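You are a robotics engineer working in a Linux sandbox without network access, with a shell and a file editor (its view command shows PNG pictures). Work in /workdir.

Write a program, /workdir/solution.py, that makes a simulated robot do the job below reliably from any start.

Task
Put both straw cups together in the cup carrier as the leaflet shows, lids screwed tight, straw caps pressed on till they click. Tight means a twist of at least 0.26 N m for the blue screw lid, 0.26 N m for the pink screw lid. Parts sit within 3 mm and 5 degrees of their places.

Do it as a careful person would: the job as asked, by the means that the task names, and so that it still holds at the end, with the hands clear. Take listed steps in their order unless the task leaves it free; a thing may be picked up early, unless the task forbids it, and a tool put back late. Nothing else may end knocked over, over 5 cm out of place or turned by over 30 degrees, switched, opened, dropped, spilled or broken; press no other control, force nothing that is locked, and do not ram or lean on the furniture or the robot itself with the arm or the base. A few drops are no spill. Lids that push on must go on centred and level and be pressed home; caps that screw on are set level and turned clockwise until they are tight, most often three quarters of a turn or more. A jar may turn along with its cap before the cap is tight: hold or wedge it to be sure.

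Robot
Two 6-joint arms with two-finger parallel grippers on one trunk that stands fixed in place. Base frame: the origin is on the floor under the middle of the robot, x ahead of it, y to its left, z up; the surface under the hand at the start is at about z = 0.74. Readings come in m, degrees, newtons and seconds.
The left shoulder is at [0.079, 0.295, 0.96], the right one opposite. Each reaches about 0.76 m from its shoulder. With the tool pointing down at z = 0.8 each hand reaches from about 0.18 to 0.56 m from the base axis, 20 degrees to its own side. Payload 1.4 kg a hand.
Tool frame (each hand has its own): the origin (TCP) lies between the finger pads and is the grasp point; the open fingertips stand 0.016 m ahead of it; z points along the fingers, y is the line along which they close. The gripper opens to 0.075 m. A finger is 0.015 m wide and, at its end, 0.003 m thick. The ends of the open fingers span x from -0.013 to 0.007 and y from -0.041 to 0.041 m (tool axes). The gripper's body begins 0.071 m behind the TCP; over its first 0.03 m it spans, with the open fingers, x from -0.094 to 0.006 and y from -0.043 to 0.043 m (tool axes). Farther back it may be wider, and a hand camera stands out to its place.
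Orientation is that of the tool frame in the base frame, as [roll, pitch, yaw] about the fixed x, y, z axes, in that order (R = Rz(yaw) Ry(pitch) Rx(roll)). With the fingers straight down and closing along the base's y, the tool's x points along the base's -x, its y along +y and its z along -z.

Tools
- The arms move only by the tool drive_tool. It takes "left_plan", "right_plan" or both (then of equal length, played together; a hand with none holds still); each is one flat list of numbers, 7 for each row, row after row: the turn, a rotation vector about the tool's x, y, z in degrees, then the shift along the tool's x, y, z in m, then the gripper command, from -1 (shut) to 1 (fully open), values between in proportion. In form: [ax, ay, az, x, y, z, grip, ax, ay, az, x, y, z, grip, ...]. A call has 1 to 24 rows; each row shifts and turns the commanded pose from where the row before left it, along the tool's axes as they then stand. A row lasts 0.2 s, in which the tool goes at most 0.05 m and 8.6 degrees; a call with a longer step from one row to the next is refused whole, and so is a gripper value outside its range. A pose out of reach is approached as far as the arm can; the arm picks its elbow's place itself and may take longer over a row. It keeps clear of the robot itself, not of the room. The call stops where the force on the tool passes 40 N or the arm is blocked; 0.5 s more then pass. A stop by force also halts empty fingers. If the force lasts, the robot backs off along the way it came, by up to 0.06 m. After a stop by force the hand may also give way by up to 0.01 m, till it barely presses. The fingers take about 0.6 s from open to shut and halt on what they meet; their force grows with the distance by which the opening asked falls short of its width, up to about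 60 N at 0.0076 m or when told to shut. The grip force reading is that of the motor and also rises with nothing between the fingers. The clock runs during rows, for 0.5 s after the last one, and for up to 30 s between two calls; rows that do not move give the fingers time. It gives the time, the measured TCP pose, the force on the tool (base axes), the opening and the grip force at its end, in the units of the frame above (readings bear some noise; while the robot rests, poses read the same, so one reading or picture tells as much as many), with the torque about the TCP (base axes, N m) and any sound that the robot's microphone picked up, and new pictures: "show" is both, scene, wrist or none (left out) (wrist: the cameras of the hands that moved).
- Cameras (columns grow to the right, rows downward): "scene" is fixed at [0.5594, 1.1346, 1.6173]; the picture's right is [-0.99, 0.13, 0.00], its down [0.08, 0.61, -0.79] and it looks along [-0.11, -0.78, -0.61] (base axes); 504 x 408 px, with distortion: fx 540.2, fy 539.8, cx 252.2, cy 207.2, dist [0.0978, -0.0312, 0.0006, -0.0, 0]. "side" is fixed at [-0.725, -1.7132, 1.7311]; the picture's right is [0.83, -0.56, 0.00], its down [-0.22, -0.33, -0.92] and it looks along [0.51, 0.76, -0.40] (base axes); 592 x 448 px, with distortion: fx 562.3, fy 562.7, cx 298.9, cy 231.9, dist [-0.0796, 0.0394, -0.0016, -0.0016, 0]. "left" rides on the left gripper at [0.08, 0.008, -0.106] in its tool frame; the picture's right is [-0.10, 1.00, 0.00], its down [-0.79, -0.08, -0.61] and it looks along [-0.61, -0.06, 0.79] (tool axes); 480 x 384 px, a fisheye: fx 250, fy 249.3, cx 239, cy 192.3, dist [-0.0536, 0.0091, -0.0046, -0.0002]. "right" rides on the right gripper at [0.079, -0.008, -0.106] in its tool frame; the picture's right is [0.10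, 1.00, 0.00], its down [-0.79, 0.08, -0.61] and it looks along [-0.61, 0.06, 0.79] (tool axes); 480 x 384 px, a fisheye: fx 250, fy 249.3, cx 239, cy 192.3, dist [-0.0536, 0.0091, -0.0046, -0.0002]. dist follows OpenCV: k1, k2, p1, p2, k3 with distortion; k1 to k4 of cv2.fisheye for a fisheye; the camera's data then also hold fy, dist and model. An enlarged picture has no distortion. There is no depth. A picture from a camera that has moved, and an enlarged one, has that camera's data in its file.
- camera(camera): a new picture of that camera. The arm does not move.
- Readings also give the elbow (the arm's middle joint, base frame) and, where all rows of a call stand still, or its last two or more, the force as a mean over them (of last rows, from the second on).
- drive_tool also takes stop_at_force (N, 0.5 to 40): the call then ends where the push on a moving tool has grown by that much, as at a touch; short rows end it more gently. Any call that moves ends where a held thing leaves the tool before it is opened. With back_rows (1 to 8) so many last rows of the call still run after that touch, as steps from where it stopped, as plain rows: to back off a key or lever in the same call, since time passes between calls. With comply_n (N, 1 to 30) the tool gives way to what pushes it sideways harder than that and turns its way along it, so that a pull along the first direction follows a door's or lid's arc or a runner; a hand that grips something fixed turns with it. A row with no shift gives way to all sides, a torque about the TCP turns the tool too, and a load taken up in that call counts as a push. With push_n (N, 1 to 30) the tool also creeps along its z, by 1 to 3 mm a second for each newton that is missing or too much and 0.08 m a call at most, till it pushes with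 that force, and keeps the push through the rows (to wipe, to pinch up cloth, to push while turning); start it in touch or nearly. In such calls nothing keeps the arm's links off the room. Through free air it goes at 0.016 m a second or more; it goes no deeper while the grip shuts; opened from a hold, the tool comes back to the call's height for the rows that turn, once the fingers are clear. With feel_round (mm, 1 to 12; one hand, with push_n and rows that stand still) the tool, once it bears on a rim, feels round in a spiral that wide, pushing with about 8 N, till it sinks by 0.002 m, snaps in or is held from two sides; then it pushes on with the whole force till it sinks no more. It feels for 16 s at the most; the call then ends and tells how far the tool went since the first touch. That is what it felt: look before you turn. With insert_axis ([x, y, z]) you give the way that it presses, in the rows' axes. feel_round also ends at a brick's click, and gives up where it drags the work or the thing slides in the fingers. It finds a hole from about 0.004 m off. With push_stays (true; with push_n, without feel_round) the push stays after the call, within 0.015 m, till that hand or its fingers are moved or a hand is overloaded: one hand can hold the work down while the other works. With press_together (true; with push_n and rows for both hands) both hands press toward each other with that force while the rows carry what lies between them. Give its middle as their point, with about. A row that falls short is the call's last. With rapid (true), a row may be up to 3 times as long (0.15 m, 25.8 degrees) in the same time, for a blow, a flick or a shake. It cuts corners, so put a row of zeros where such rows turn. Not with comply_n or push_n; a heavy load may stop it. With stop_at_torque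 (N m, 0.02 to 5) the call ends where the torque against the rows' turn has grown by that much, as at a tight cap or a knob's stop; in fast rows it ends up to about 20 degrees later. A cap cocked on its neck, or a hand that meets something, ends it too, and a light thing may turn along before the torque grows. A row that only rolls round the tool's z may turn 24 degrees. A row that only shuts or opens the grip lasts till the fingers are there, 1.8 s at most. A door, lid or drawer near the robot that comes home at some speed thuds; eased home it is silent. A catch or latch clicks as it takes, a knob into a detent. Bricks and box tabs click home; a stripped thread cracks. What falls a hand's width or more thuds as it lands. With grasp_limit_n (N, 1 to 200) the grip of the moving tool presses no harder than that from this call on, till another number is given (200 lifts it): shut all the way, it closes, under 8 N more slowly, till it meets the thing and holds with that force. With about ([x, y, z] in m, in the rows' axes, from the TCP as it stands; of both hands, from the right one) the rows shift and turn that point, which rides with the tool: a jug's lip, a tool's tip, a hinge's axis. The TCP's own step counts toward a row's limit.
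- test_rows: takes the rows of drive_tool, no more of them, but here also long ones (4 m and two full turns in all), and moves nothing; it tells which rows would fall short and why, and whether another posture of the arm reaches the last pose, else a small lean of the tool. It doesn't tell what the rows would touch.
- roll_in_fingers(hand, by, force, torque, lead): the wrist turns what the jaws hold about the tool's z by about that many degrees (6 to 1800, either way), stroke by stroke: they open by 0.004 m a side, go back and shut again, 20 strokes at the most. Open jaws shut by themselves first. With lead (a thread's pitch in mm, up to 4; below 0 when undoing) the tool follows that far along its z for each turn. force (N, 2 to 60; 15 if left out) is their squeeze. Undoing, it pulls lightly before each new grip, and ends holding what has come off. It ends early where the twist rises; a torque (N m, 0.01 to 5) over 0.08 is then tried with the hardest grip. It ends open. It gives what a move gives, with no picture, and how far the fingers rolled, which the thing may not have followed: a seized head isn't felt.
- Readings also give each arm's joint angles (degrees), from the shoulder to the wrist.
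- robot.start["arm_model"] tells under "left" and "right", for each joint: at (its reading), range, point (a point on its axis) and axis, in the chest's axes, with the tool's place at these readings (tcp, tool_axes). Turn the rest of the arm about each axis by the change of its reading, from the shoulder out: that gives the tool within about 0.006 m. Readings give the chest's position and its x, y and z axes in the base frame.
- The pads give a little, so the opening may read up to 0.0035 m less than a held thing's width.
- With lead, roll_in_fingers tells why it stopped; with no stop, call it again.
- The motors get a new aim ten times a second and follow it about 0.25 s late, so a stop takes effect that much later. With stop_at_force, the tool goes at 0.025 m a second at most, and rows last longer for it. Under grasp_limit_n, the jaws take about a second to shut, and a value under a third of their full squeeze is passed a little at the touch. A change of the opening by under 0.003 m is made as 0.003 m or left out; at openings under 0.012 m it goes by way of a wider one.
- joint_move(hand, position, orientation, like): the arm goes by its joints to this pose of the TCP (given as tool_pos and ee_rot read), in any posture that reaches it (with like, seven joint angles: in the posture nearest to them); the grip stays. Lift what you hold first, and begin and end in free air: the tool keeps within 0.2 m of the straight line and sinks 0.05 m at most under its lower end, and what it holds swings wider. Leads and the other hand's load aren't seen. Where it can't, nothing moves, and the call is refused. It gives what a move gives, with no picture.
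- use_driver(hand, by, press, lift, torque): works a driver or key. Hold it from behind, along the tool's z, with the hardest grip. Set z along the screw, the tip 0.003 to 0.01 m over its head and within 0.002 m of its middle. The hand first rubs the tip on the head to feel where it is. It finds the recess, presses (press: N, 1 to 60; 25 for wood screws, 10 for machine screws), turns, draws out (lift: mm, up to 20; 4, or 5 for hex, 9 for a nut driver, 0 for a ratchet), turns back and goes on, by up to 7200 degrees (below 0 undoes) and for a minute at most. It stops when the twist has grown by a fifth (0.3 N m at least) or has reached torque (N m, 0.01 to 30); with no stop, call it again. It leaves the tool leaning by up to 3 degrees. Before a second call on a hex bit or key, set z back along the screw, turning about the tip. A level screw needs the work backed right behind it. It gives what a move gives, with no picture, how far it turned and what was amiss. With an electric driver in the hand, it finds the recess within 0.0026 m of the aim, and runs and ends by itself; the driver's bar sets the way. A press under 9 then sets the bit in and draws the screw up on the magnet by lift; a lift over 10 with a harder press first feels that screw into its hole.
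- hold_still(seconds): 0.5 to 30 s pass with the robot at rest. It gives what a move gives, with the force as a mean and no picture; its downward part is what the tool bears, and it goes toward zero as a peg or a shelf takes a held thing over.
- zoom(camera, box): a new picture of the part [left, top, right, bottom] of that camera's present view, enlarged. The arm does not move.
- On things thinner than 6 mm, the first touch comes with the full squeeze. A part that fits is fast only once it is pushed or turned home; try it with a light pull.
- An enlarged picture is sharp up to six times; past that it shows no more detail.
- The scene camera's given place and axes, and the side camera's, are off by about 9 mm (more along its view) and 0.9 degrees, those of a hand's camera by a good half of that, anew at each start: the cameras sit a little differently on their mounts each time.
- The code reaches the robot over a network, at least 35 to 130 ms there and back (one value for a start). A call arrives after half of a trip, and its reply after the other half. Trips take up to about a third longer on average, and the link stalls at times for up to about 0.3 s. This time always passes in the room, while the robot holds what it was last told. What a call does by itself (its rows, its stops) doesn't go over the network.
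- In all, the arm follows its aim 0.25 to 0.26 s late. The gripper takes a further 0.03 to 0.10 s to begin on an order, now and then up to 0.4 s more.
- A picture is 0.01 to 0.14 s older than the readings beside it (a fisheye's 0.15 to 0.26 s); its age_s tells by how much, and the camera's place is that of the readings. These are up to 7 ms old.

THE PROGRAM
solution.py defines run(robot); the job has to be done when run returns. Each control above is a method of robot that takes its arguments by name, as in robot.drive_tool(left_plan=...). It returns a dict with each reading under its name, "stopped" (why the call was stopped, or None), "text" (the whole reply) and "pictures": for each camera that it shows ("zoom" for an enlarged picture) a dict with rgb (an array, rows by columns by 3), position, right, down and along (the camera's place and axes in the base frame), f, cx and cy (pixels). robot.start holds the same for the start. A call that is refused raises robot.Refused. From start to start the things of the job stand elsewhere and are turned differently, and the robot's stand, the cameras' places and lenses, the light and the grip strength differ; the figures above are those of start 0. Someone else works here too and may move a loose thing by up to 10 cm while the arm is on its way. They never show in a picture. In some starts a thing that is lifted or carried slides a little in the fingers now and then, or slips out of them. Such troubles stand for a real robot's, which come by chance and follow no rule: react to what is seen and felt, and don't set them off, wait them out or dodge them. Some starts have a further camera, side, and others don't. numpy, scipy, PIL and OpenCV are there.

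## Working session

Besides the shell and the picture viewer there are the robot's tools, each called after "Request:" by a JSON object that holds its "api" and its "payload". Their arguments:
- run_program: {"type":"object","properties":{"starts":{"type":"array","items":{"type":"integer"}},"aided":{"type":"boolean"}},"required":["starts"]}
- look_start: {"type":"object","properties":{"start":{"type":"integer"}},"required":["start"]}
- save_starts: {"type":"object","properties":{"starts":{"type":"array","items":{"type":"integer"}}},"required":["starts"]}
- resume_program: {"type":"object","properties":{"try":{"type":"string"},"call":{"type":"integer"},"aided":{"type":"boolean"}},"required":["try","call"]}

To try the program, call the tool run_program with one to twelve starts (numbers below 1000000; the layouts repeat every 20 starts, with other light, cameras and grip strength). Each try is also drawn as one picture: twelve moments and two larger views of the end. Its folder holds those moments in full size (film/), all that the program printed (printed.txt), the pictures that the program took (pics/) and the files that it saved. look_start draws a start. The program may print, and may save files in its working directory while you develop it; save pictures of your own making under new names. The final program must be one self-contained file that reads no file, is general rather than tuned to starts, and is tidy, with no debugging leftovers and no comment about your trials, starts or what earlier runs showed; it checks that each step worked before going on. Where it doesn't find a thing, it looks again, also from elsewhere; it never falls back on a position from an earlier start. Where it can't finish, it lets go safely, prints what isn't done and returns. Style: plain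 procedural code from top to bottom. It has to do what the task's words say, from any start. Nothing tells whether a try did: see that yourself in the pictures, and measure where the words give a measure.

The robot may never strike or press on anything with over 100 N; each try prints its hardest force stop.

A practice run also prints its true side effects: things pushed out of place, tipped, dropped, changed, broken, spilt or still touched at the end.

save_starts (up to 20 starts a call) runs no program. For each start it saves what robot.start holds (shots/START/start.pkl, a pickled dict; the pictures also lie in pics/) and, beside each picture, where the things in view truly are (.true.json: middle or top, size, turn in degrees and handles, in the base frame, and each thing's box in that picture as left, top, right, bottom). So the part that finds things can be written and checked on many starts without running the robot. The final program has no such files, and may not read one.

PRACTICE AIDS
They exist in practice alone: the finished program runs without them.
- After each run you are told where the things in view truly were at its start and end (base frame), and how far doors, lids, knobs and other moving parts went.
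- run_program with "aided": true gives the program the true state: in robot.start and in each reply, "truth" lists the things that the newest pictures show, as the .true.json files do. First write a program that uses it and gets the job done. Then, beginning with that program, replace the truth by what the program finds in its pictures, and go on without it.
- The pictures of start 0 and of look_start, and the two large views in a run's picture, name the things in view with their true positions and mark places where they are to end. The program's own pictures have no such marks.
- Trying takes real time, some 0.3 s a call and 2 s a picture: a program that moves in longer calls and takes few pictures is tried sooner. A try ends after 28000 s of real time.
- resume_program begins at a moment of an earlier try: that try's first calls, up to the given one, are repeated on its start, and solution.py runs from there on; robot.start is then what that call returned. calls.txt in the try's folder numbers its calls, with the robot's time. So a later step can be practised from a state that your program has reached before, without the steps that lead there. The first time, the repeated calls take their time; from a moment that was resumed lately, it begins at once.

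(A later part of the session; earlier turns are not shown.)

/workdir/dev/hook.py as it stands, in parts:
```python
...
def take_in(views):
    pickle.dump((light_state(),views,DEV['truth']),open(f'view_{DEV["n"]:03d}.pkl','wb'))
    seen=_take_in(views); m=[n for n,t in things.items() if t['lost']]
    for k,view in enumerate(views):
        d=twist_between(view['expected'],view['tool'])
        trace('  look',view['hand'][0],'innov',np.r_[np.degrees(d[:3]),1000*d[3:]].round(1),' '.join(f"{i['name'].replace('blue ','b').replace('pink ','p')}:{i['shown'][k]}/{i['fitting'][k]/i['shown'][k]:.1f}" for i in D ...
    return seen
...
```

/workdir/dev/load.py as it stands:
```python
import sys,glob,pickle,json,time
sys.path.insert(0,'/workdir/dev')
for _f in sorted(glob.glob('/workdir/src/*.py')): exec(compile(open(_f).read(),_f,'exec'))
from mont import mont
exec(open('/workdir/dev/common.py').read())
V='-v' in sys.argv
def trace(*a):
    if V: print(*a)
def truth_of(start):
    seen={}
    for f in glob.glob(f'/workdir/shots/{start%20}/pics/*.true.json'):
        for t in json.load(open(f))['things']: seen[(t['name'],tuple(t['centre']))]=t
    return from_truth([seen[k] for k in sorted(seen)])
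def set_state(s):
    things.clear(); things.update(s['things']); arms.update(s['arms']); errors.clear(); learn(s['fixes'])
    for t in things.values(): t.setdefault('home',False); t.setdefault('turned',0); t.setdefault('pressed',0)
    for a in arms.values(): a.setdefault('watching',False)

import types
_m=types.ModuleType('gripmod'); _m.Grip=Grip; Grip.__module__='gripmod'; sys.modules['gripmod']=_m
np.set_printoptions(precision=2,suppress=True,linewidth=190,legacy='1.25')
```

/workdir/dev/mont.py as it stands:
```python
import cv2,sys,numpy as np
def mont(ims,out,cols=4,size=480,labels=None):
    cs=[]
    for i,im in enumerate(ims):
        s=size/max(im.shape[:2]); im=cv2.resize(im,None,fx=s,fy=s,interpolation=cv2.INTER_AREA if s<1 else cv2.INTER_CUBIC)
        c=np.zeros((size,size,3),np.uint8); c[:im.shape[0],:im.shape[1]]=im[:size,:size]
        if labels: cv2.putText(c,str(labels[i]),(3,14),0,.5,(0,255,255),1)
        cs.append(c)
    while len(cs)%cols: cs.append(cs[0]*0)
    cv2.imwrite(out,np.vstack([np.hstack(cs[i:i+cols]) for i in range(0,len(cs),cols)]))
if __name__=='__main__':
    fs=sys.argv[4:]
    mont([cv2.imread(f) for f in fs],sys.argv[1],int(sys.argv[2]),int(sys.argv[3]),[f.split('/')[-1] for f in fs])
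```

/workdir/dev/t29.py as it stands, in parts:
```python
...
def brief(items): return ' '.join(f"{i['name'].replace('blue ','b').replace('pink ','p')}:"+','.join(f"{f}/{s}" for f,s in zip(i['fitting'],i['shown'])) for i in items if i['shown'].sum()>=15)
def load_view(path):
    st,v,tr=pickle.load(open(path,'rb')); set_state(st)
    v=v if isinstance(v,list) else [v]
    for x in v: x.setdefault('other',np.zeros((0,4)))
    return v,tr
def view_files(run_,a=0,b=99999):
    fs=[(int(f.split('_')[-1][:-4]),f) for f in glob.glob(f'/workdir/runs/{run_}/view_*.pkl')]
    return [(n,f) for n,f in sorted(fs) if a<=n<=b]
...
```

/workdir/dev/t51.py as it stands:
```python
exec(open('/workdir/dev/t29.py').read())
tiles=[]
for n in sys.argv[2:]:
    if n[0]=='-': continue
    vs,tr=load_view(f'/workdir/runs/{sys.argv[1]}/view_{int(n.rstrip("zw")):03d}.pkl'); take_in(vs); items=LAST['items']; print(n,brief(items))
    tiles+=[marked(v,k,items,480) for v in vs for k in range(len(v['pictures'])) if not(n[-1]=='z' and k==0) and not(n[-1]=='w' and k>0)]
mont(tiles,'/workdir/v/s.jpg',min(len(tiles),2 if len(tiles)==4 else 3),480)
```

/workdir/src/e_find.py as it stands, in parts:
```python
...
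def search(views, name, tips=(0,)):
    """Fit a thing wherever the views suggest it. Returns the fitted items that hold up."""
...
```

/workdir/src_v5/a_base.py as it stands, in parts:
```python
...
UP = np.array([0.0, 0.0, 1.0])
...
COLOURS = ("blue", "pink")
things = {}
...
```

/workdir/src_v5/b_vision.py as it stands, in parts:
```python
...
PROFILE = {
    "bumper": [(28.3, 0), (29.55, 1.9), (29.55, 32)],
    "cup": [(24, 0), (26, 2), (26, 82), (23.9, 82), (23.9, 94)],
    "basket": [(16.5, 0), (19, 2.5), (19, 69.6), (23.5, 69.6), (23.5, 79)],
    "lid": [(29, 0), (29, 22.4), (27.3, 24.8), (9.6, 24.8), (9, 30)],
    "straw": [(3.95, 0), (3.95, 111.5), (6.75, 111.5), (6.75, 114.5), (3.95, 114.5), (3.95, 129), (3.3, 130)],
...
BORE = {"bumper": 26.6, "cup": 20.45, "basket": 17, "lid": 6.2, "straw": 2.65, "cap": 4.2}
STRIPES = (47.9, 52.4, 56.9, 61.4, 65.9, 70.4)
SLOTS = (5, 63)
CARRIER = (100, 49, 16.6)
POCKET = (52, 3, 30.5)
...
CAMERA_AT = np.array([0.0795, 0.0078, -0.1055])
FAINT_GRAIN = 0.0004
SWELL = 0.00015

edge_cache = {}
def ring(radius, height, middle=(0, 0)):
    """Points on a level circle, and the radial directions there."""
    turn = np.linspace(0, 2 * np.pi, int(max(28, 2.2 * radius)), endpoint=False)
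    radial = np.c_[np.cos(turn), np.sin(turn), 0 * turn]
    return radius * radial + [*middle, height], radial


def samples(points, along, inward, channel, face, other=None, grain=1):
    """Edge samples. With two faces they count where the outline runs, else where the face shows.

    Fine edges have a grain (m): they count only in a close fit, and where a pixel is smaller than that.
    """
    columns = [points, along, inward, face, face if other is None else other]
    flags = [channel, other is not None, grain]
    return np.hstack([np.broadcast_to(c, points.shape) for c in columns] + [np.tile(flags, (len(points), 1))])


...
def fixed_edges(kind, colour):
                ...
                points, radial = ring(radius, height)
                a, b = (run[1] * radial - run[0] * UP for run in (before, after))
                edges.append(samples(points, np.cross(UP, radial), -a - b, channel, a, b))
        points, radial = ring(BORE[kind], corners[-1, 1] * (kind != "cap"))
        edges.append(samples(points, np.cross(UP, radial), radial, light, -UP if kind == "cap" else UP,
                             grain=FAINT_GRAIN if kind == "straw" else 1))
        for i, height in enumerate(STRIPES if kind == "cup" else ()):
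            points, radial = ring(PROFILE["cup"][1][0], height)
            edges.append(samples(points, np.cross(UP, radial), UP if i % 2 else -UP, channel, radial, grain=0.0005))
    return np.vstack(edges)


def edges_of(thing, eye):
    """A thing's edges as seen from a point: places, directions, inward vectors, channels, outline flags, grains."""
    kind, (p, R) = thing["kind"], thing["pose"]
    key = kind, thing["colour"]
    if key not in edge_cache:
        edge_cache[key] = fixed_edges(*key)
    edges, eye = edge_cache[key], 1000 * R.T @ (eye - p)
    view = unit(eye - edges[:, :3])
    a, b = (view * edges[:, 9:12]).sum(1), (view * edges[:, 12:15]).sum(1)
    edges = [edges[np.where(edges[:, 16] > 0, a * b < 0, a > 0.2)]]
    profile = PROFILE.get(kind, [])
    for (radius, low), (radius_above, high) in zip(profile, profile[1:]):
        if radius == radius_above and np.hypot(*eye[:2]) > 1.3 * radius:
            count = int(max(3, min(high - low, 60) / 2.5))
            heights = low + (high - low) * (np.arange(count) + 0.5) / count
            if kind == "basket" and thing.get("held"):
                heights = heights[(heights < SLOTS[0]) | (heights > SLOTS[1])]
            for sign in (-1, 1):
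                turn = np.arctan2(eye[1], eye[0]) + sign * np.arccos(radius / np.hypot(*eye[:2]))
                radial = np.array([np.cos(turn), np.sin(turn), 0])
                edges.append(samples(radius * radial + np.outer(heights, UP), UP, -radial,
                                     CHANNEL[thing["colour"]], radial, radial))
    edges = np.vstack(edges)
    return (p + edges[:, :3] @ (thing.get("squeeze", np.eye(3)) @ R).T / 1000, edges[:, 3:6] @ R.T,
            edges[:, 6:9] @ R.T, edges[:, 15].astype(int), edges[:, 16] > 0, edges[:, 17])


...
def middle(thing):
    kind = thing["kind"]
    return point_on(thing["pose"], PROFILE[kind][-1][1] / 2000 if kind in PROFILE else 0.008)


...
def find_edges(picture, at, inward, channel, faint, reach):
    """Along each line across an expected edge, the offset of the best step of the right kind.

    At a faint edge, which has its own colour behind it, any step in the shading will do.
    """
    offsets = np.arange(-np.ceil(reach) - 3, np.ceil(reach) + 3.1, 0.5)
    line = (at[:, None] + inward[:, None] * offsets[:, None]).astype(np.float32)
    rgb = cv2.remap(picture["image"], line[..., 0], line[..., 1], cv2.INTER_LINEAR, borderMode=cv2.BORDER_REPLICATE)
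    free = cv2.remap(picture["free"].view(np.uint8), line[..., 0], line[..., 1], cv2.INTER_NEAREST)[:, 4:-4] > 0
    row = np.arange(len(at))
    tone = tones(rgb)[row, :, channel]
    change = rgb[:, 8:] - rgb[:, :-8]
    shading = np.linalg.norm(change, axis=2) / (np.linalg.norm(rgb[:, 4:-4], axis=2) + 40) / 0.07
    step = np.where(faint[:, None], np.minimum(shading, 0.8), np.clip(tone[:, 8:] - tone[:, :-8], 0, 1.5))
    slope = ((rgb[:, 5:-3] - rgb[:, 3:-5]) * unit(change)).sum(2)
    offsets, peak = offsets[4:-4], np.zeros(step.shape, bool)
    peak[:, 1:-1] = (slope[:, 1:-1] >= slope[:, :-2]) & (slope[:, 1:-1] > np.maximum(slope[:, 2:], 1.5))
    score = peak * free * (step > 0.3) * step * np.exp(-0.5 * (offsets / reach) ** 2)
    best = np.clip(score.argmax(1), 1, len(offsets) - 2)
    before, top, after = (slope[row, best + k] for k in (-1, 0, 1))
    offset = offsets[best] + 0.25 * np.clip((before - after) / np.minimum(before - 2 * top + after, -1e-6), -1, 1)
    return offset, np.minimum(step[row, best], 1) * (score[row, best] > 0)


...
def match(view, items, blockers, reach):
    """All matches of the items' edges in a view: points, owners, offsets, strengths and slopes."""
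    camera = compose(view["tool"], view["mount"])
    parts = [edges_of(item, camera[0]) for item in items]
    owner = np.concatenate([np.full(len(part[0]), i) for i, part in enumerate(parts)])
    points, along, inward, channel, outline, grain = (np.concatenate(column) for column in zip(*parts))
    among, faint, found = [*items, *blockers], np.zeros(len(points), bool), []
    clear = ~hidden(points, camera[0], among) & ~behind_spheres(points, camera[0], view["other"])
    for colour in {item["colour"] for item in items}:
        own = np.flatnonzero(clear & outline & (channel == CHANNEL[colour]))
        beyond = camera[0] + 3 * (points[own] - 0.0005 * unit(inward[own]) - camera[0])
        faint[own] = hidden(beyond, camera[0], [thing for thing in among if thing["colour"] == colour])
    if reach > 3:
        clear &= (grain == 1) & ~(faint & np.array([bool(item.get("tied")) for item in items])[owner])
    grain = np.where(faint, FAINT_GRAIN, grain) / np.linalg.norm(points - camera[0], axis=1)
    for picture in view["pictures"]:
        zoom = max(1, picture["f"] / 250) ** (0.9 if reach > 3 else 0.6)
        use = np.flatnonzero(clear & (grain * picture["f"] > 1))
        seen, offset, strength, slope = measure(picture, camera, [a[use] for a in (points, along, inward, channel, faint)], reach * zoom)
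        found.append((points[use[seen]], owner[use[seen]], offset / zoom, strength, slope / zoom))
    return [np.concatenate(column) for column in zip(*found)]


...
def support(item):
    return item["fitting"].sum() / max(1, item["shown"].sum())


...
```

View /workdir/v/s.jpg

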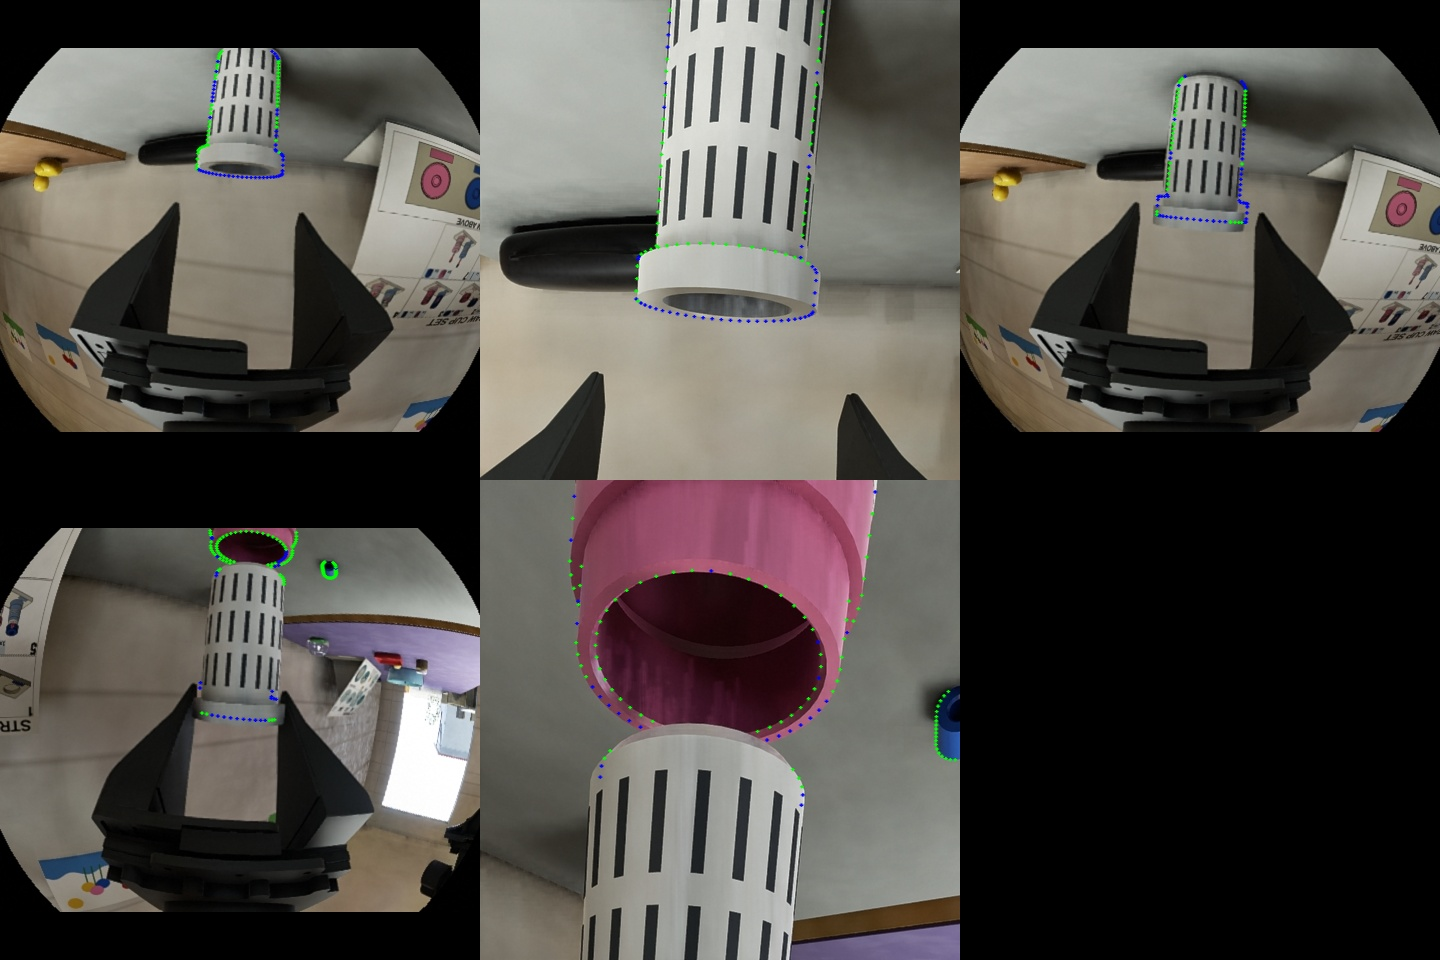

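```bash
cd /workdir; sed -i "s/t.setdefault('pressed',0)$/t.setdefault('pressed',0); t.setdefault('tried',[])/" dev/load.py; ls runs; cat dev/t56.py
```

```text
002_start5
003_start5
004_start5
005_start0
005_start1
005_start2
006_start5
007_start5
008_start5
009_start5
010_start5
011_start5
012_start5
013_start5
014_start3
014_start4
015_start20
015_start21
016_start22
016_start23
016_start24
016_start25
016_start26
016_start27
016_start28
016_start29
016_start30
016_start31
017_start32
017_start33
017_start34
017_start35
017_start36
017_start37
017_start38
017_start39
018_start40
018_start45
019_start40
019_start45
020_start45
021_start42
021_start53
022_start53
023_start63
023_start67
exec(open('/workdir/dev/t29.py').read())
tiles=[]
for run_,n,name in (('023_start67',152,'blue basket'),('023_start67',168,'blue basket'),('023_start63',155,'blue basket'),('023_start63',172,'blue basket'),('023_start63',207,'pink basket'),('023_start67',202,'pink basket')):
    fs=view_files(run_,n-2,n+3)
    vs,tr=load_view(fs[0][1]); take_in(vs); it=[i for i in LAST['items'] if i['name']==name][0]; v=vs[0]; cam=compose(v['tool'],v['mount']); pic=v['pictures'][-1]
    p,R=it['pose']; e=R.T@(cam[0]-p); a0=np.arctan2(e[1],e[0])
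    A,Z=np.meshgrid(a0+np.radians(np.linspace(-75,75,250)),np.arange(0,80,.1)[::-1]+.0)
    P=np.c_[19*np.cos(A.ravel()),19*np.sin(A.ravel()),Z.ravel()]/1000@R.T+p
    uv=pixels(pic,cam,P).astype(np.float32).reshape(800,250,2)
    im=cv2.remap(pic['rgb'][:,:,::-1].copy(),uv[...,0],uv[...,1],cv2.INTER_LINEAR)
    g=im[:,60:190].mean(2); prof=(np.percentile(g,8,axis=1)/(np.percentile(g,80,axis=1)+1))[::-1]; d=prof<.62
    print(fs[0][0],name,brief([it]),np.flatnonzero(np.diff(d*1))/10)
    for z in range(0,80,10): cv2.line(im,(0,799-z*10),(8,799-z*10),(0,0,255))
    tiles.append(im)
cv2.imwrite('/workdir/v/s.jpg',np.hstack(tiles))
```

```bash
cd /workdir; cat > dev/t57.py <<'P'
exec(open('/workdir/dev/t29.py').read())
import re
rows=[]
for run_ in ('018_start40','018_start45','019_start40','019_start45','021_start42','021_start53','023_start63','023_start67'):
    for n,f in view_files(run_,100,300):
        try: vs,tr=load_view(f)
        except Exception as e: continue
        if 'hand' not in vs[0] or 'raw' not in vs[0]: continue
        h=vs[0]['hand']; tcp=vs[0]['read'][0]
        near=[c+' basket' for c in COLOURS if things[c+' basket']['held']==h or np.linalg.norm((things[c+' basket']['pose'][0]-tcp)[:2])<0.03 and not things[c+' basket']['home'] and not things[c+' basket']['lost']]
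        if not near: continue
        name=near[0]; take_in(vs); it=[i for i in LAST['items'] if i['name']==name]
        if not it: print(run_,n,name,'MISSING'); continue
        it=it[0]; cup=[i for i in LAST['items'] if i['name']==name.replace('basket','cup')][0]
        out=''
        tb=[t for t in tr if 'basket' in t['name']]; tc=[t for t in tr if t['name']==cup['name']]
        if it['held'] and tb and tc and cup['shown'].sum()>60:
            d=middle(it)-middle(cup); 
            e=min((d-(np.array(t['centre'])-tc[0]['centre']) for t in tb),key=np.linalg.norm)*1000
            if np.linalg.norm(d[:2])<.05 and np.linalg.norm(e)<30: out=str(e.round(1)); rows.append(e)
        print(run_,n,name,'held' if it['held'] else 'on '+str(it['on']),brief([it]),round(support(it),2),out)
rows=np.array(rows); print(len(rows),'rms',np.sqrt((rows**2).mean(0)),'max',abs(rows).max(0))
P
export OMP_NUM_THREADS=1 OPENBLAS_NUM_THREADS=1; time python3 dev/t57.py > v/b0.txt; cat v/b0.txt | cut -c1-100 | awk 'NR%2==0 || /rms|MISS/'
```

```text
019_start40 182 blue basket on None bbasket:101/142 0.71 
019_start40 190 blue basket held bbasket:79/104 0.76 [ 0.   0.4 -0.3]
019_start40 201 blue basket held bbasket:65/101 0.64 [ 1.3 -2.8 -2.3]
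019_start40 207 blue basket held bbasket:56/83 0.67 [ 0.8 -3.1 -1.6]
019_start40 255 pink basket on None pbasket:260/277 0.94 
019_start40 264 pink basket held pbasket:101/118 0.86 
019_start40 272 pink basket held pbasket:68/101 0.67 [1.1 0.4 0.5]
019_start40 278 pink basket held pbasket:66/91 0.73 [ 0.8  0.1 -0.6]
019_start45 158 blue basket on None bbasket:225/279 0.81 
019_start45 165 blue basket held bbasket:78/91 0.86 
019_start45 174 blue basket held bbasket:51/89 0.57 [ 0.7 -2.4 -1. ]
019_start45 181 blue basket held bbasket:53/89 0.6 [ 1.2 -2.3 -0.9]
019_start45 188 blue basket held bbasket:69/90 0.77 [ 1.  -1.3 -1.3]
019_start45 198 blue basket held bbasket:53/90 0.59 [ 0.9 -2.5 -1.4]
019_start45 207 blue basket held bbasket:47/63 0.75 [ 1.9 -1.7 -1. ]
019_start45 215 blue basket on blue cup bbasket:145/146 0.99 
019_start45 221 pink basket on None pbasket:117/137 0.85 
019_start45 228 pink basket held pbasket:68/83 0.82 [0.2 0.2 0.7]
019_start45 237 pink basket held pbasket:65/78 0.83 [ 0.2  0.9 -0.3]
019_start45 245 pink basket on pink cup pbasket:149/152 0.98 
021_start42 144 blue basket on None bbasket:117/137 0.85 
021_start42 152 blue basket held bbasket:81/96 0.84 [ 0.4 -0.7 -0.2]
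021_start42 162 blue basket held bbasket:86/102 0.84 [ 0.5  0.3 -0.3]
021_start42 169 blue basket held bbasket:81/93 0.87 [ 1.  -0.5  0.4]
021_start42 177 pink basket on None pbasket:247/288 0.86 
021_start42 184 pink basket held pbasket:46/72 0.64 
021_start42 194 pink basket held pbasket:49/72 0.68 [ 1.1  1.  -1. ]
021_start42 204 pink basket held pbasket:50/74 0.68 [ 0.3  1.  -0.7]
021_start42 210 pink basket held pbasket:22/35 0.63 [ 0.7  0.9 -0.7]
021_start53 204 blue basket on None bbasket:248/280 0.89 
021_start53 212 blue basket held bbasket:77/91 0.85 
021_start53 222 blue basket held bbasket:86/105 0.82 [ 0.8  0.2 -0.8]
021_start53 230 blue basket held bbasket:53/74 0.72 [ 0.1  0.6 -0.6]
021_start53 238 blue basket on blue cup bbasket:173/176 0.98 
021_start53 243 pink basket on None pbasket:60/139 0.43 
021_start53 251 pink basket held pbasket:77/99 0.78 [-0.3 -0.1  0.4]
021_start53 261 pink basket held pbasket:72/105 0.69 [-0.2  0.5  0.4]
021_start53 268 pink basket held pbasket:81/98 0.83 [0.  0.4 0.9]
023_start63 155 blue basket on None bbasket:204/265 0.77 
023_start63 162 blue basket held bbasket:75/86 0.87 
023_start63 172 blue basket held bbasket:65/73 0.89 [ 0.1 -0.1 -0.1]
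023_start63 179 blue basket held bbasket:40/44 0.91 [ 0.1 -0.7 -0.2]
023_start63 187 blue basket on blue cup bbasket:126/126 1.0 
023_start63 194 pink basket on None pbasket:35/96 0.36 
023_start63 202 pink basket held pbasket:18/41 0.44 [ 4.   2.9 -1.8]
023_start63 211 pink basket held pbasket:15/38 0.39 [ 4.9  2.9 -2.2]
023_start63 216 pink basket held pbasket:17/37 0.46 [  5.9   6.  -13.9]
023_start67 150 blue basket on None bbasket:230/280 0.82 
023_start67 158 blue basket held bbasket:80/120 0.67 
023_start67 168 blue basket held bbasket:65/102 0.64 [ 0.   0.6 -0.1]
023_start67 178 blue basket held bbasket:65/102 0.64 [-0.5  0.2 -0.7]
023_start67 190 blue basket held bbasket:46/85 0.54 [-0.2  0.3 -0.3]
023_start67 198 blue basket on blue cup bbasket:128/146 0.88 
023_start67 204 pink basket on None pbasket:105/137 0.77 
023_start67 213 pink basket held pbasket:79/98 0.81 [ 0.   0.1 -0.4]
023_start67 225 pink basket held pbasket:80/101 0.79 [ 0.  -0.8  0.2]
023_start67 231 pink basket held pbasket:85/98 0.87 [ 0.6  0.3 -0.3]
67 rms [1.51 1.59 1.92] max [ 5.85  5.96 13.92]
real	0m24.546s
user	0m23.200s
sys	0m0.349s
```

```bash
cd /workdir; cat > /tmp/ed.py <<'P'
def sub(path, old, new):
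    path='/workdir/'+path
    s=open(path).read(); assert s.count(old)==1,(path,old,s.count(old)); open(path,'w').write(s.replace(old,new))
P
sed -n 176,186p src/b_vision.py >/dev/null; grep -n "edges_of" src/*.py dev/*.py | grep -v "^dev/t[0-4]"; grep -n -A3 'edges = np.vstack(edges)' src/b_vision.py
```

```text
src/b_vision.py:104:def edges_of(thing, eye):
src/b_vision.py:311:    parts = [edges_of(item, camera[0]) for item in items]
src/e_find.py:123:    points = edges_of(thing, camera[0])[0][::4]
src/g_skills.py:38:    behind = not part["on"] and hidden(edges_of(part, eye)[0], eye, others).mean() > 0.5
dev/common.py:27:        W=edges_of(o,camera[0])[0]; ok=~hidden(W,camera[0],items)&((W-camera[0])@camera[1][:,2]>.02)
126:    edges = np.vstack(edges)
127-    return (p + edges[:, :3] @ (thing.get("squeeze", np.eye(3)) @ R).T / 1000, edges[:, 3:6] @ R.T,
128-            edges[:, 6:9] @ R.T, edges[:, 15].astype(int), edges[:, 16] > 0, edges[:, 17])
129-
```

```bash
cd /workdir; python3 - <<'P'
exec(open('/tmp/ed.py').read())
f='src/b_vision.py'
sub(f,'''STRIPES = (47.9, 52.4, 56.9, 61.4, 65.9, 70.4)
SLOTS = (5, 63)
''','''# Where a cup's stripes and a basket's rows of slots begin and end, and where the basket's wall is whole.
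STRIPES = (47.9, 52.4, 56.9, 61.4, 65.9, 70.4)
SLOTS = (7.4, 22.4, 27.4, 42.4, 47.4, 62.4)
UNSLOTTED = (3.6, 5.2, 24.2, 25.6, 44.2, 45.6, 64.6, 66.2, 67.8)
''')
sub(f,'''def samples(points, along, inward, channel, face, other=None, grain=1):
    """Edge samples. With two faces they count where the outline runs, else where the face shows.

    Fine edges have a grain (m): they count only in a close fit, and where a pixel is smaller than that.
    """
    columns = [points, along, inward, face, face if other is None else other]
    flags = [channel, other is not None, grain]
''','''def samples(points, along, inward, channel, face, other=None, grain=1, dashed=False):
    """Edge samples. With two faces they count where the outline runs, else where the face shows.

    Fine edges have a grain (m): they count only in a close fit, and where a pixel is smaller than that.
    Dashed ones count in any fit, but only where they are found.
    """
    columns = [points, along, inward, face, face if other is None else other]
    flags = [channel, other is not None, grain, dashed]
''')
sub(f,'''            edges.append(samples(points, np.cross(UP, radial), UP if i % 2 else -UP, channel, radial, grain=0.0005))
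''','''            edges.append(samples(points, np.cross(UP, radial), UP if i % 2 else -UP, channel, radial, grain=0.0005))
        for i, height in enumerate(SLOTS if kind == "basket" else ()):
            points, radial = ring(PROFILE["basket"][1][0], height)
            edges.append(samples(points, np.cross(UP, radial), UP if i % 2 else -UP, channel, radial,
                                 grain=SLOT_GRAIN, dashed=True))
''')
sub(f,'''FAINT_GRAIN = 0.0004
''','''FAINT_GRAIN = 0.0004
SLOT_GRAIN = 0.0009
''')
sub(f,'''            if kind == "basket" and thing.get("held"):
                heights = heights[(heights < SLOTS[0]) | (heights > SLOTS[1])]
''','''            if kind == "basket" and low < SLOTS[0] and np.linalg.norm(eye) < 250:
                heights = np.array(UNSLOTTED)
''')
sub(f,'''edges[:, 16] > 0, edges[:, 17])''','''edges[:, 16] > 0, edges[:, 17], edges[:, 18] > 0)''')
sub(f,'''    """A thing's edges as seen from a point: places, directions, inward vectors, channels, outline flags, grains."""''',
 '''    """A thing's edges as seen from a point: places, directions, inward vectors, channels and the samples' flags."""''')
sub(f,'''channel, outline, grain = (np.concatenate''','''channel, outline, grain, dashed = (np.concatenate''')
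sub(f,'''        clear &= (grain == 1) & ~(faint''','''        clear &= ((grain == 1) | dashed) & ~(faint''')
sub(f,'''        found.append((points[use[seen]], owner[use[seen]], offset / zoom, strength, slope / zoom))
''','''        use, counts = use[seen], ~dashed[use[seen]] | (strength > 0.7)
        found.append([a[counts] for a in (points[use], owner[use], offset / zoom, strength, slope / zoom)])
''')
P
export OMP_NUM_THREADS=1 OPENBLAS_NUM_THREADS=1; python3 dev/t57.py > v/b1.txt; cat > dev/sumb.py <<'P'
import sys,re,numpy as np
for f in sys.argv[1:]:
    L=open(f).read().split('\n')
    g=lambda k:[float(re.search(r'\d+/\d+ ([\d.]+)',l)[1]) for l in L if k in l and re.search(r'\d+/\d+ ([\d.]+)',l)]
    print(f,'held',np.percentile(g('held'),[0,10,50]),'table',np.percentile(g('on None'),[0,10,50]),'cup',np.percentile(g(' cup '),[0,10,50]),L[-2],sum('MISS' in l for l in L))
P
python3 dev/sumb.py v/b0.txt v/b1.txt; grep -E "023_start63|019_start4. (17|18|19|20)" v/b1.txt
```

```text
v/b0.txt held [0.18  0.548 0.73 ] table [0.36  0.584 0.815] cup [0.85  0.862 0.975] 67 rms [1.51 1.59 1.92] max [ 5.85  5.96 13.92] 0
v/b1.txt held [0.33 0.53 0.72] table [0.52  0.593 0.815] cup [0.85  0.862 0.975] 67 rms [1.14 1.31 0.83] max [4.54 3.76 2.26] 0
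019_start40 179 blue basket on None bbasket:276/312 0.88 
019_start40 182 blue basket on None bbasket:124/157 0.79 
019_start40 187 blue basket held bbasket:150/199 0.75 
019_start40 190 blue basket held bbasket:139/188 0.74 [ 0.2  0.1 -0.5]
019_start40 196 blue basket held bbasket:99/186 0.53 [ 1.4 -2.9 -1.4]
019_start40 201 blue basket held bbasket:96/188 0.51 [ 1.3 -2.8 -2.3]
019_start40 204 blue basket held bbasket:97/166 0.58 [ 0.4 -0.8 -0.9]
019_start40 207 blue basket held bbasket:100/168 0.6 [ 0.  -2.4 -1.5]
019_start45 174 blue basket held bbasket:101/190 0.53 [ 0.7 -2.4 -1. ]
019_start45 177 blue basket held bbasket:104/193 0.54 [ 1.8 -3.8 -0.5]
019_start45 181 blue basket held bbasket:100/190 0.53 [ 1.2 -2.3 -0.9]
019_start45 185 blue basket held bbasket:108/170 0.64 [ 1.1 -1.6 -1.3]
019_start45 188 blue basket held bbasket:131/173 0.76 [ 1.1 -1.3 -1.3]
019_start45 193 blue basket held bbasket:99/190 0.52 [ 1.5 -2.2 -1.4]
019_start45 198 blue basket held bbasket:100/189 0.53 [ 0.9 -2.5 -1.4]
019_start45 203 blue basket held bbasket:96/189 0.51 [ 0.8 -2.3 -1.3]
019_start45 207 blue basket held bbasket:101/157 0.64 [ 1.4 -1.5 -0.9]
023_start63 155 blue basket on None bbasket:246/297 0.83 
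023_start63 157 blue basket on None bbasket:113/142 0.8 
023_start63 162 blue basket held bbasket:140/179 0.78 
023_start63 165 blue basket held bbasket:131/163 0.8 [-0.1 -0.5 -0.1]
023_start63 172 blue basket held bbasket:135/168 0.8 [ 0.1 -0.1 -0.1]
023_start63 175 blue basket held bbasket:131/167 0.78 [-0.2 -0.1 -0.3]
023_start63 179 blue basket held bbasket:109/141 0.77 [ 0.2 -0.7 -0.1]
023_start63 182 blue basket held bbasket:97/148 0.66 [-0.7  0.  -0.5]
023_start63 187 blue basket on blue cup bbasket:126/126 1.0 
023_start63 191 pink basket on None pbasket:111/213 0.52 
023_start63 194 pink basket on None pbasket:59/112 0.53 
023_start63 199 pink basket held pbasket:82/124 0.66 
023_start63 202 pink basket held pbasket:80/121 0.66 [-0.1  0.1  1.4]
023_start63 207 pink basket held pbasket:33/87 0.38 [ 4.2  2.8 -2.1]
023_start63 211 pink basket held pbasket:46/112 0.41 [ 4.5  2.5 -1.4]
023_start63 214 pink basket held pbasket:29/88 0.33 [ 3.7  2.1 -1.5]
023_start63 216 pink basket held pbasket:76/106 0.72 [0.9 0.7 0.3]
023_start63 221 pink basket on pink cup pbasket:88/102 0.86 
```

```bash
cd /workdir; sed -i "s/name=near\[0\]; take_in(vs)/name=near[0]; things[name]['loose']=3; take_in(vs)/" dev/t57.py; export OMP_NUM_THREADS=1 OPENBLAS_NUM_THREADS=1; python3 dev/t57.py > v/b1.txt;  python3 dev/sumb.py v/b1.txt; grep -E "023_start63 2|019_start4. (17|18|19|20)" v/b1.txt; python3 dev/t51.py 019_start45 174 193
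```

```text
v/b1.txt held [0.62  0.658 0.75 ] table [0.52  0.593 0.815] cup [0.85  0.862 0.975] 67 rms [0.69 0.86 0.69] max [1.92 2.31 1.54] 0
019_start40 179 blue basket on None bbasket:276/312 0.88 
019_start40 182 blue basket on None bbasket:124/157 0.79 
019_start40 187 blue basket held bbasket:150/199 0.75 
019_start40 190 blue basket held bbasket:139/188 0.74 [ 0.2  0.1 -0.5]
019_start40 196 blue basket held bbasket:136/187 0.73 [ 0.5 -1.  -0.4]
019_start40 201 blue basket held bbasket:145/190 0.76 [ 0.3 -0.9 -1.3]
019_start40 204 blue basket held bbasket:106/168 0.63 [ 0.1  0.  -0.3]
019_start40 207 blue basket held bbasket:108/166 0.65 [-0.6 -1.3 -0.7]
019_start45 174 blue basket held bbasket:134/178 0.75 [ 0.1 -1.  -0.4]
019_start45 177 blue basket held bbasket:133/180 0.74 [ 1.3 -2.3  0.1]
019_start45 181 blue basket held bbasket:132/178 0.74 [ 0.7 -0.8 -0.2]
019_start45 185 blue basket held bbasket:113/171 0.66 [ 0.8 -1.3 -1. ]
019_start45 188 blue basket held bbasket:131/173 0.76 [ 1.1 -1.3 -1.3]
019_start45 193 blue basket held bbasket:131/177 0.74 [ 1.1 -0.8 -0.9]
019_start45 198 blue basket held bbasket:136/175 0.78 [ 0.5 -1.1 -0.9]
019_start45 203 blue basket held bbasket:135/176 0.77 [ 0.4 -1.1 -0.9]
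019_start45 207 blue basket held bbasket:113/166 0.68 [ 1.2 -1.2 -0.6]
023_start63 202 pink basket held pbasket:80/121 0.66 [-0.1  0.1  1.4]
023_start63 207 pink basket held pbasket:83/123 0.67 [0.2 0.1 0.8]
023_start63 211 pink basket held pbasket:90/129 0.7 [1.2 0.5 0.5]
023_start63 214 pink basket held pbasket:76/105 0.72 [0.8 0.7 0.5]
023_start63 216 pink basket held pbasket:76/106 0.72 [0.9 0.7 0.3]
023_start63 221 pink basket on pink cup pbasket:88/102 0.86 
174 carrier:198/232 stand:44/66 bbasket:101/190 bcap:32/32 pbasket:62/133 plid:91/105 bbumper:48/96 pbumper:42/94 pstraw:20/20 bcup:206/268 pcup:196/216
193 carrier:211/242 stand:46/68 bbasket:99/190 bcap:32/32 pbasket:62/133 plid:95/106 bbumper:54/98 pbumper:51/92 pstraw:16/33 bcup:195/269 pcup:186/207
```

View /workdir/v/s.jpg

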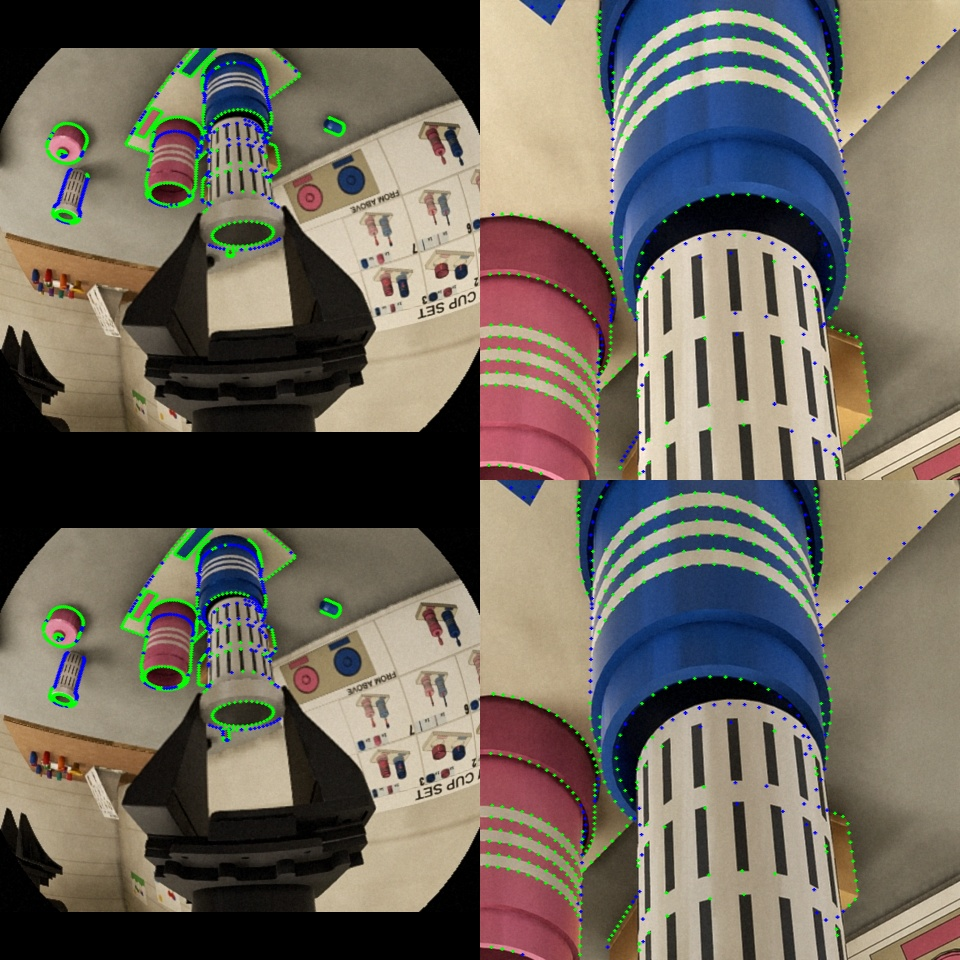

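```bash
cd /workdir; cp src/b_vision.py /tmp/bv.py; python3 - <<'P'
exec(open('/tmp/ed.py').read())
f='src/b_vision.py'
sub(f,'''    for picture in view["pictures"]:
        zoom = max''','''    faint |= outline & np.array([item["kind"] == "basket" and np.linalg.norm(item["pose"][0] - camera[0]) < 0.25 for item in items])[owner]
    for picture in view["pictures"]:
        zoom = max''')
P
export OMP_NUM_THREADS=1 OPENBLAS_NUM_THREADS=1; python3 dev/t57.py > v/b2.txt;  python3 dev/sumb.py v/b1.txt v/b2.txt; grep "on None" v/b2.txt | awk '$NF<0.75'; python3 dev/t51.py 023_start63 191 194 199
```

```text
v/b1.txt held [0.62  0.658 0.75 ] table [0.52  0.593 0.815] cup [0.85  0.862 0.975] 67 rms [0.69 0.86 0.69] max [1.92 2.31 1.54] 0
v/b2.txt held [0.72  0.768 0.82 ] table [0.7   0.82  0.855] cup [0.82  0.859 0.98 ] 67 rms [0.94 0.96 0.88] max [2.53 2.51 2.06] 0
023_start63 191 pink basket on None pbasket:150/214 0.7 
191 pbasket:150/214
194 pbasket:93/110
199 pbasket:98/123
```

View /workdir/v/s.jpg

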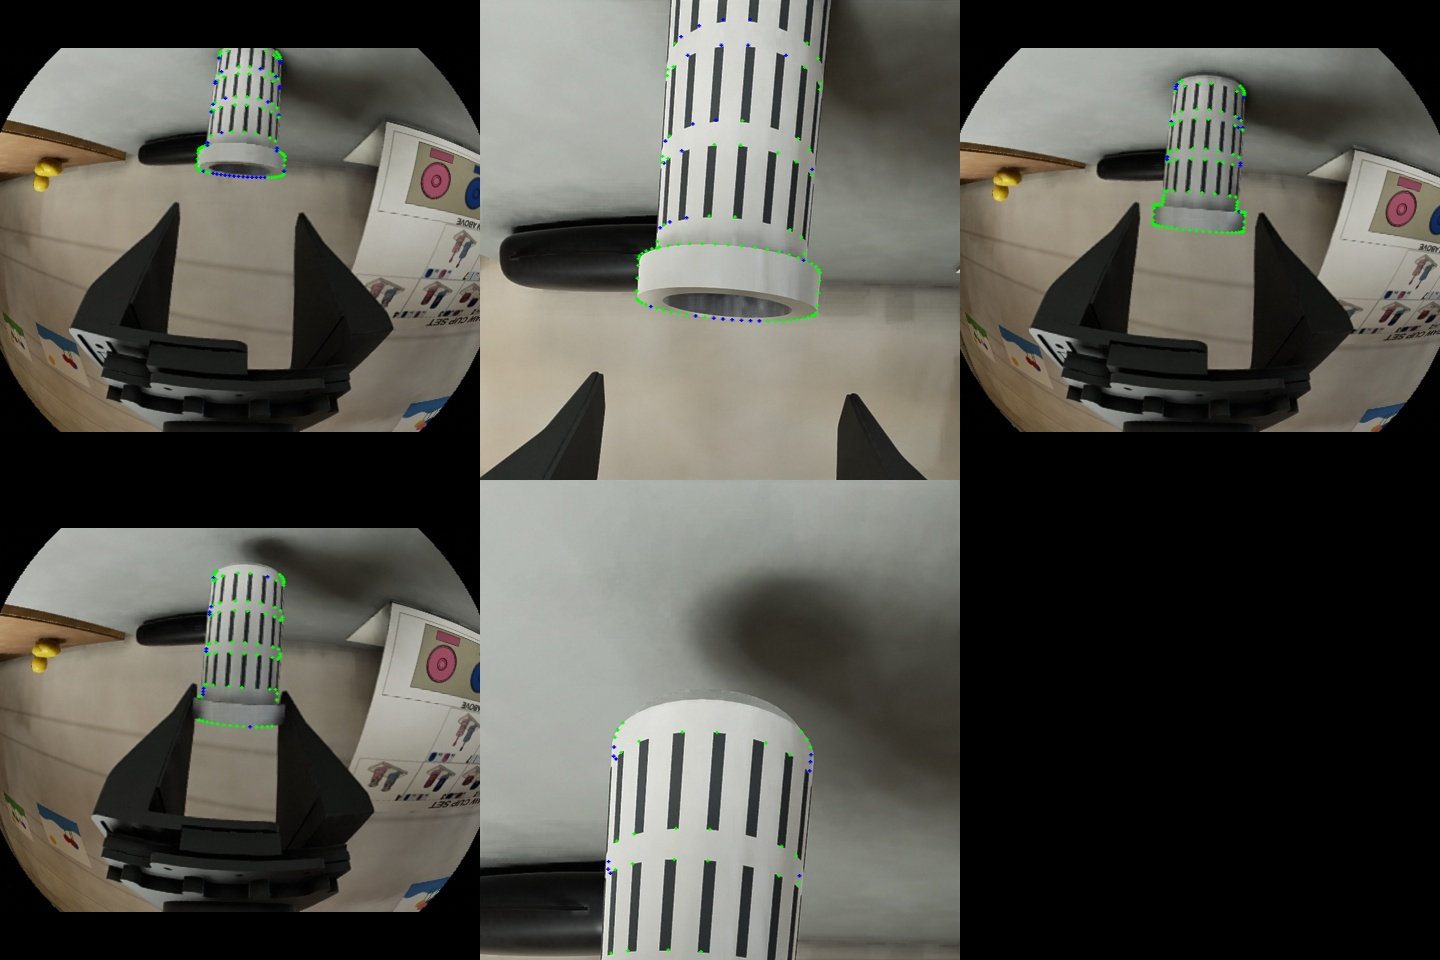

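```bash
cd /workdir; cp /tmp/bv.py src/b_vision.py; python3 - <<'P'
exec(open('/tmp/ed.py').read())
f='src/b_vision.py'
sub(f,'''    for picture in view["pictures"]:
        zoom = max''','''    faint |= outline & np.array([close_basket(item, camera[0]) for item in items])[owner]
    for picture in view["pictures"]:
        zoom = max''')
sub(f,'''def edges_of(thing, eye):
''','''def close_basket(thing, eye):
    """Whether a thing is a basket so near that its slots stand out more than its outline."""
    return thing["kind"] == "basket" and np.linalg.norm(thing["pose"][0] - eye) < 0.25


def edges_of(thing, eye):
''')
sub(f,'''    edges, eye = edge_cache[key], 1000 * R.T @ (eye - p)
''','''    edges, slotted, eye = edge_cache[key], close_basket(thing, eye), 1000 * R.T @ (eye - p)
''')
sub(f,'''            if kind == "basket" and low < SLOTS[0] and np.linalg.norm(eye) < 250:
''','''            if slotted and low < SLOTS[0]:
''')
sub(f,'''    step = np.where(faint[:, None], np.minimum(shading, 0.8), np.clip(tone[:, 8:] - tone[:, :-8], 0, 1.5))
''','''    step = np.clip(tone[:, 8:] - tone[:, :-8], faint[:, None] * np.minimum(shading, 0.8), 1.5)
''')
sub(f,'''    At a faint edge, which has its own colour behind it, any step in the shading will do.''','''    At a faint edge, which may have its own colour behind it, any step in the shading will do.''')
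P
export OMP_NUM_THREADS=1 OPENBLAS_NUM_THREADS=1; python3 dev/t57.py > v/b3.txt;  python3 dev/sumb.py v/b1.txt v/b2.txt v/b3.txt; grep "on None" v/b3.txt | awk '$NF<0.75'; cat dev/t19.py | head -30; cat dev/t52.py | head -30
```

```text
v/b1.txt held [0.62  0.658 0.75 ] table [0.52  0.593 0.815] cup [0.85  0.862 0.975] 67 rms [0.69 0.86 0.69] max [1.92 2.31 1.54] 0
v/b2.txt held [0.72  0.768 0.82 ] table [0.7   0.82  0.855] cup [0.82  0.859 0.98 ] 67 rms [0.94 0.96 0.88] max [2.53 2.51 2.06] 0
v/b3.txt held [0.71 0.75 0.81] table [0.69  0.806 0.845] cup [0.86  0.922 0.98 ] 67 rms [0.87 0.97 0.83] max [2.51 2.41 1.99] 0
023_start63 191 pink basket on None pbasket:147/214 0.69 
exec(open('/workdir/dev/load.py').read())
RAND='-r' in sys.argv; rng=np.random.default_rng(); COST=[0]
def trace(*a): COST[0]=a[2]
for s in [int(a) for a in sys.argv[1:] if a.isdigit()]:
    r=pickle.load(open(f'/workdir/shots/{s}/start.pkl','rb')); init_arms(r)
    d=pickle.load(open(glob.glob(f'/workdir/runs/01[567]_start{s+20}/survey.pkl')[0],'rb')); things.update(from_truth(sorted(d['truth'],key=lambda t:-t['centre'][1])))
    for k,v in truth_of(s).items(): things.setdefault(k,v)
    for h in HANDS: arms[h]['q']=PARKED[h]
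    out=[];t0=time.time()
    for kind in PROFILE:
        for i,c in enumerate(COLOURS):
            name=f'{c} {kind}'; txt=''
            if kind=='cap' and RAND: things[name]['pose']=resting('cap',middle(things[name]),rng.uniform(0,360),90)
            if kind=='cap' and not outlook(middle(things[name]))[0]: txt+='NOLOOK'
            for hop in range(3 if kind=='cap' or not RAND else 0):
                try: g,spin,relay=plan_move(name)
                except Trouble as e: txt+='NONE'; break
                txt+=f"{g.hand[0]}{g.tilt}{f's{g.skew}'*(g.skew>0)}/{COST[0]:.0f}"
                if not relay: break
                txt+='>'; things[name]['pose']=relay
            things[name].update(pose=seat_of(name),on=BASE[name])
            if txt: out.append(txt)
    print(s,' '.join(out),f'{time.time()-t0:.0f}s',flush=True)
exec(open('/workdir/dev/t29.py').read())
# replay with the in-hand pose carried forward by the present code
run_=sys.argv[1]; a=int(sys.argv[2]); b=int(sys.argv[3]); name=sys.argv[4].replace('_',' '); c=name.split()[0]; carry=None
tn={'cap':' straw cap','straw':' straw','lid':' screw lid'}[name.split()[1]]
for n,f in view_files(run_,a,b):
    vs,tr=load_view(f); T={t['name']:t for t in tr}; t=things[name]
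    if not t['held']: carry=None; continue
    if carry is not None: t['in_hand']=carry
    take_in(vs); carry=t['in_hand']; pose=held_pose(name); l=T.get(c+' screw lid'); r=T.get(c+tn)
    e=1000*(middle(dict(t,pose=pose))-middle(things[c+' lid'])-(np.array(r['centre'])-l['centre'])) if l and r else 0*UP
    print(n,len(vs),'err',e.round(1),'lean',round(angle(pose[1][:,2],UP),1),'t',r and r['tilt'],(1000*point_on(carry,t['pivot'])).round(1),brief([i for i in LAST['items'] if i['name'] in(name,c+' straw')]))
```

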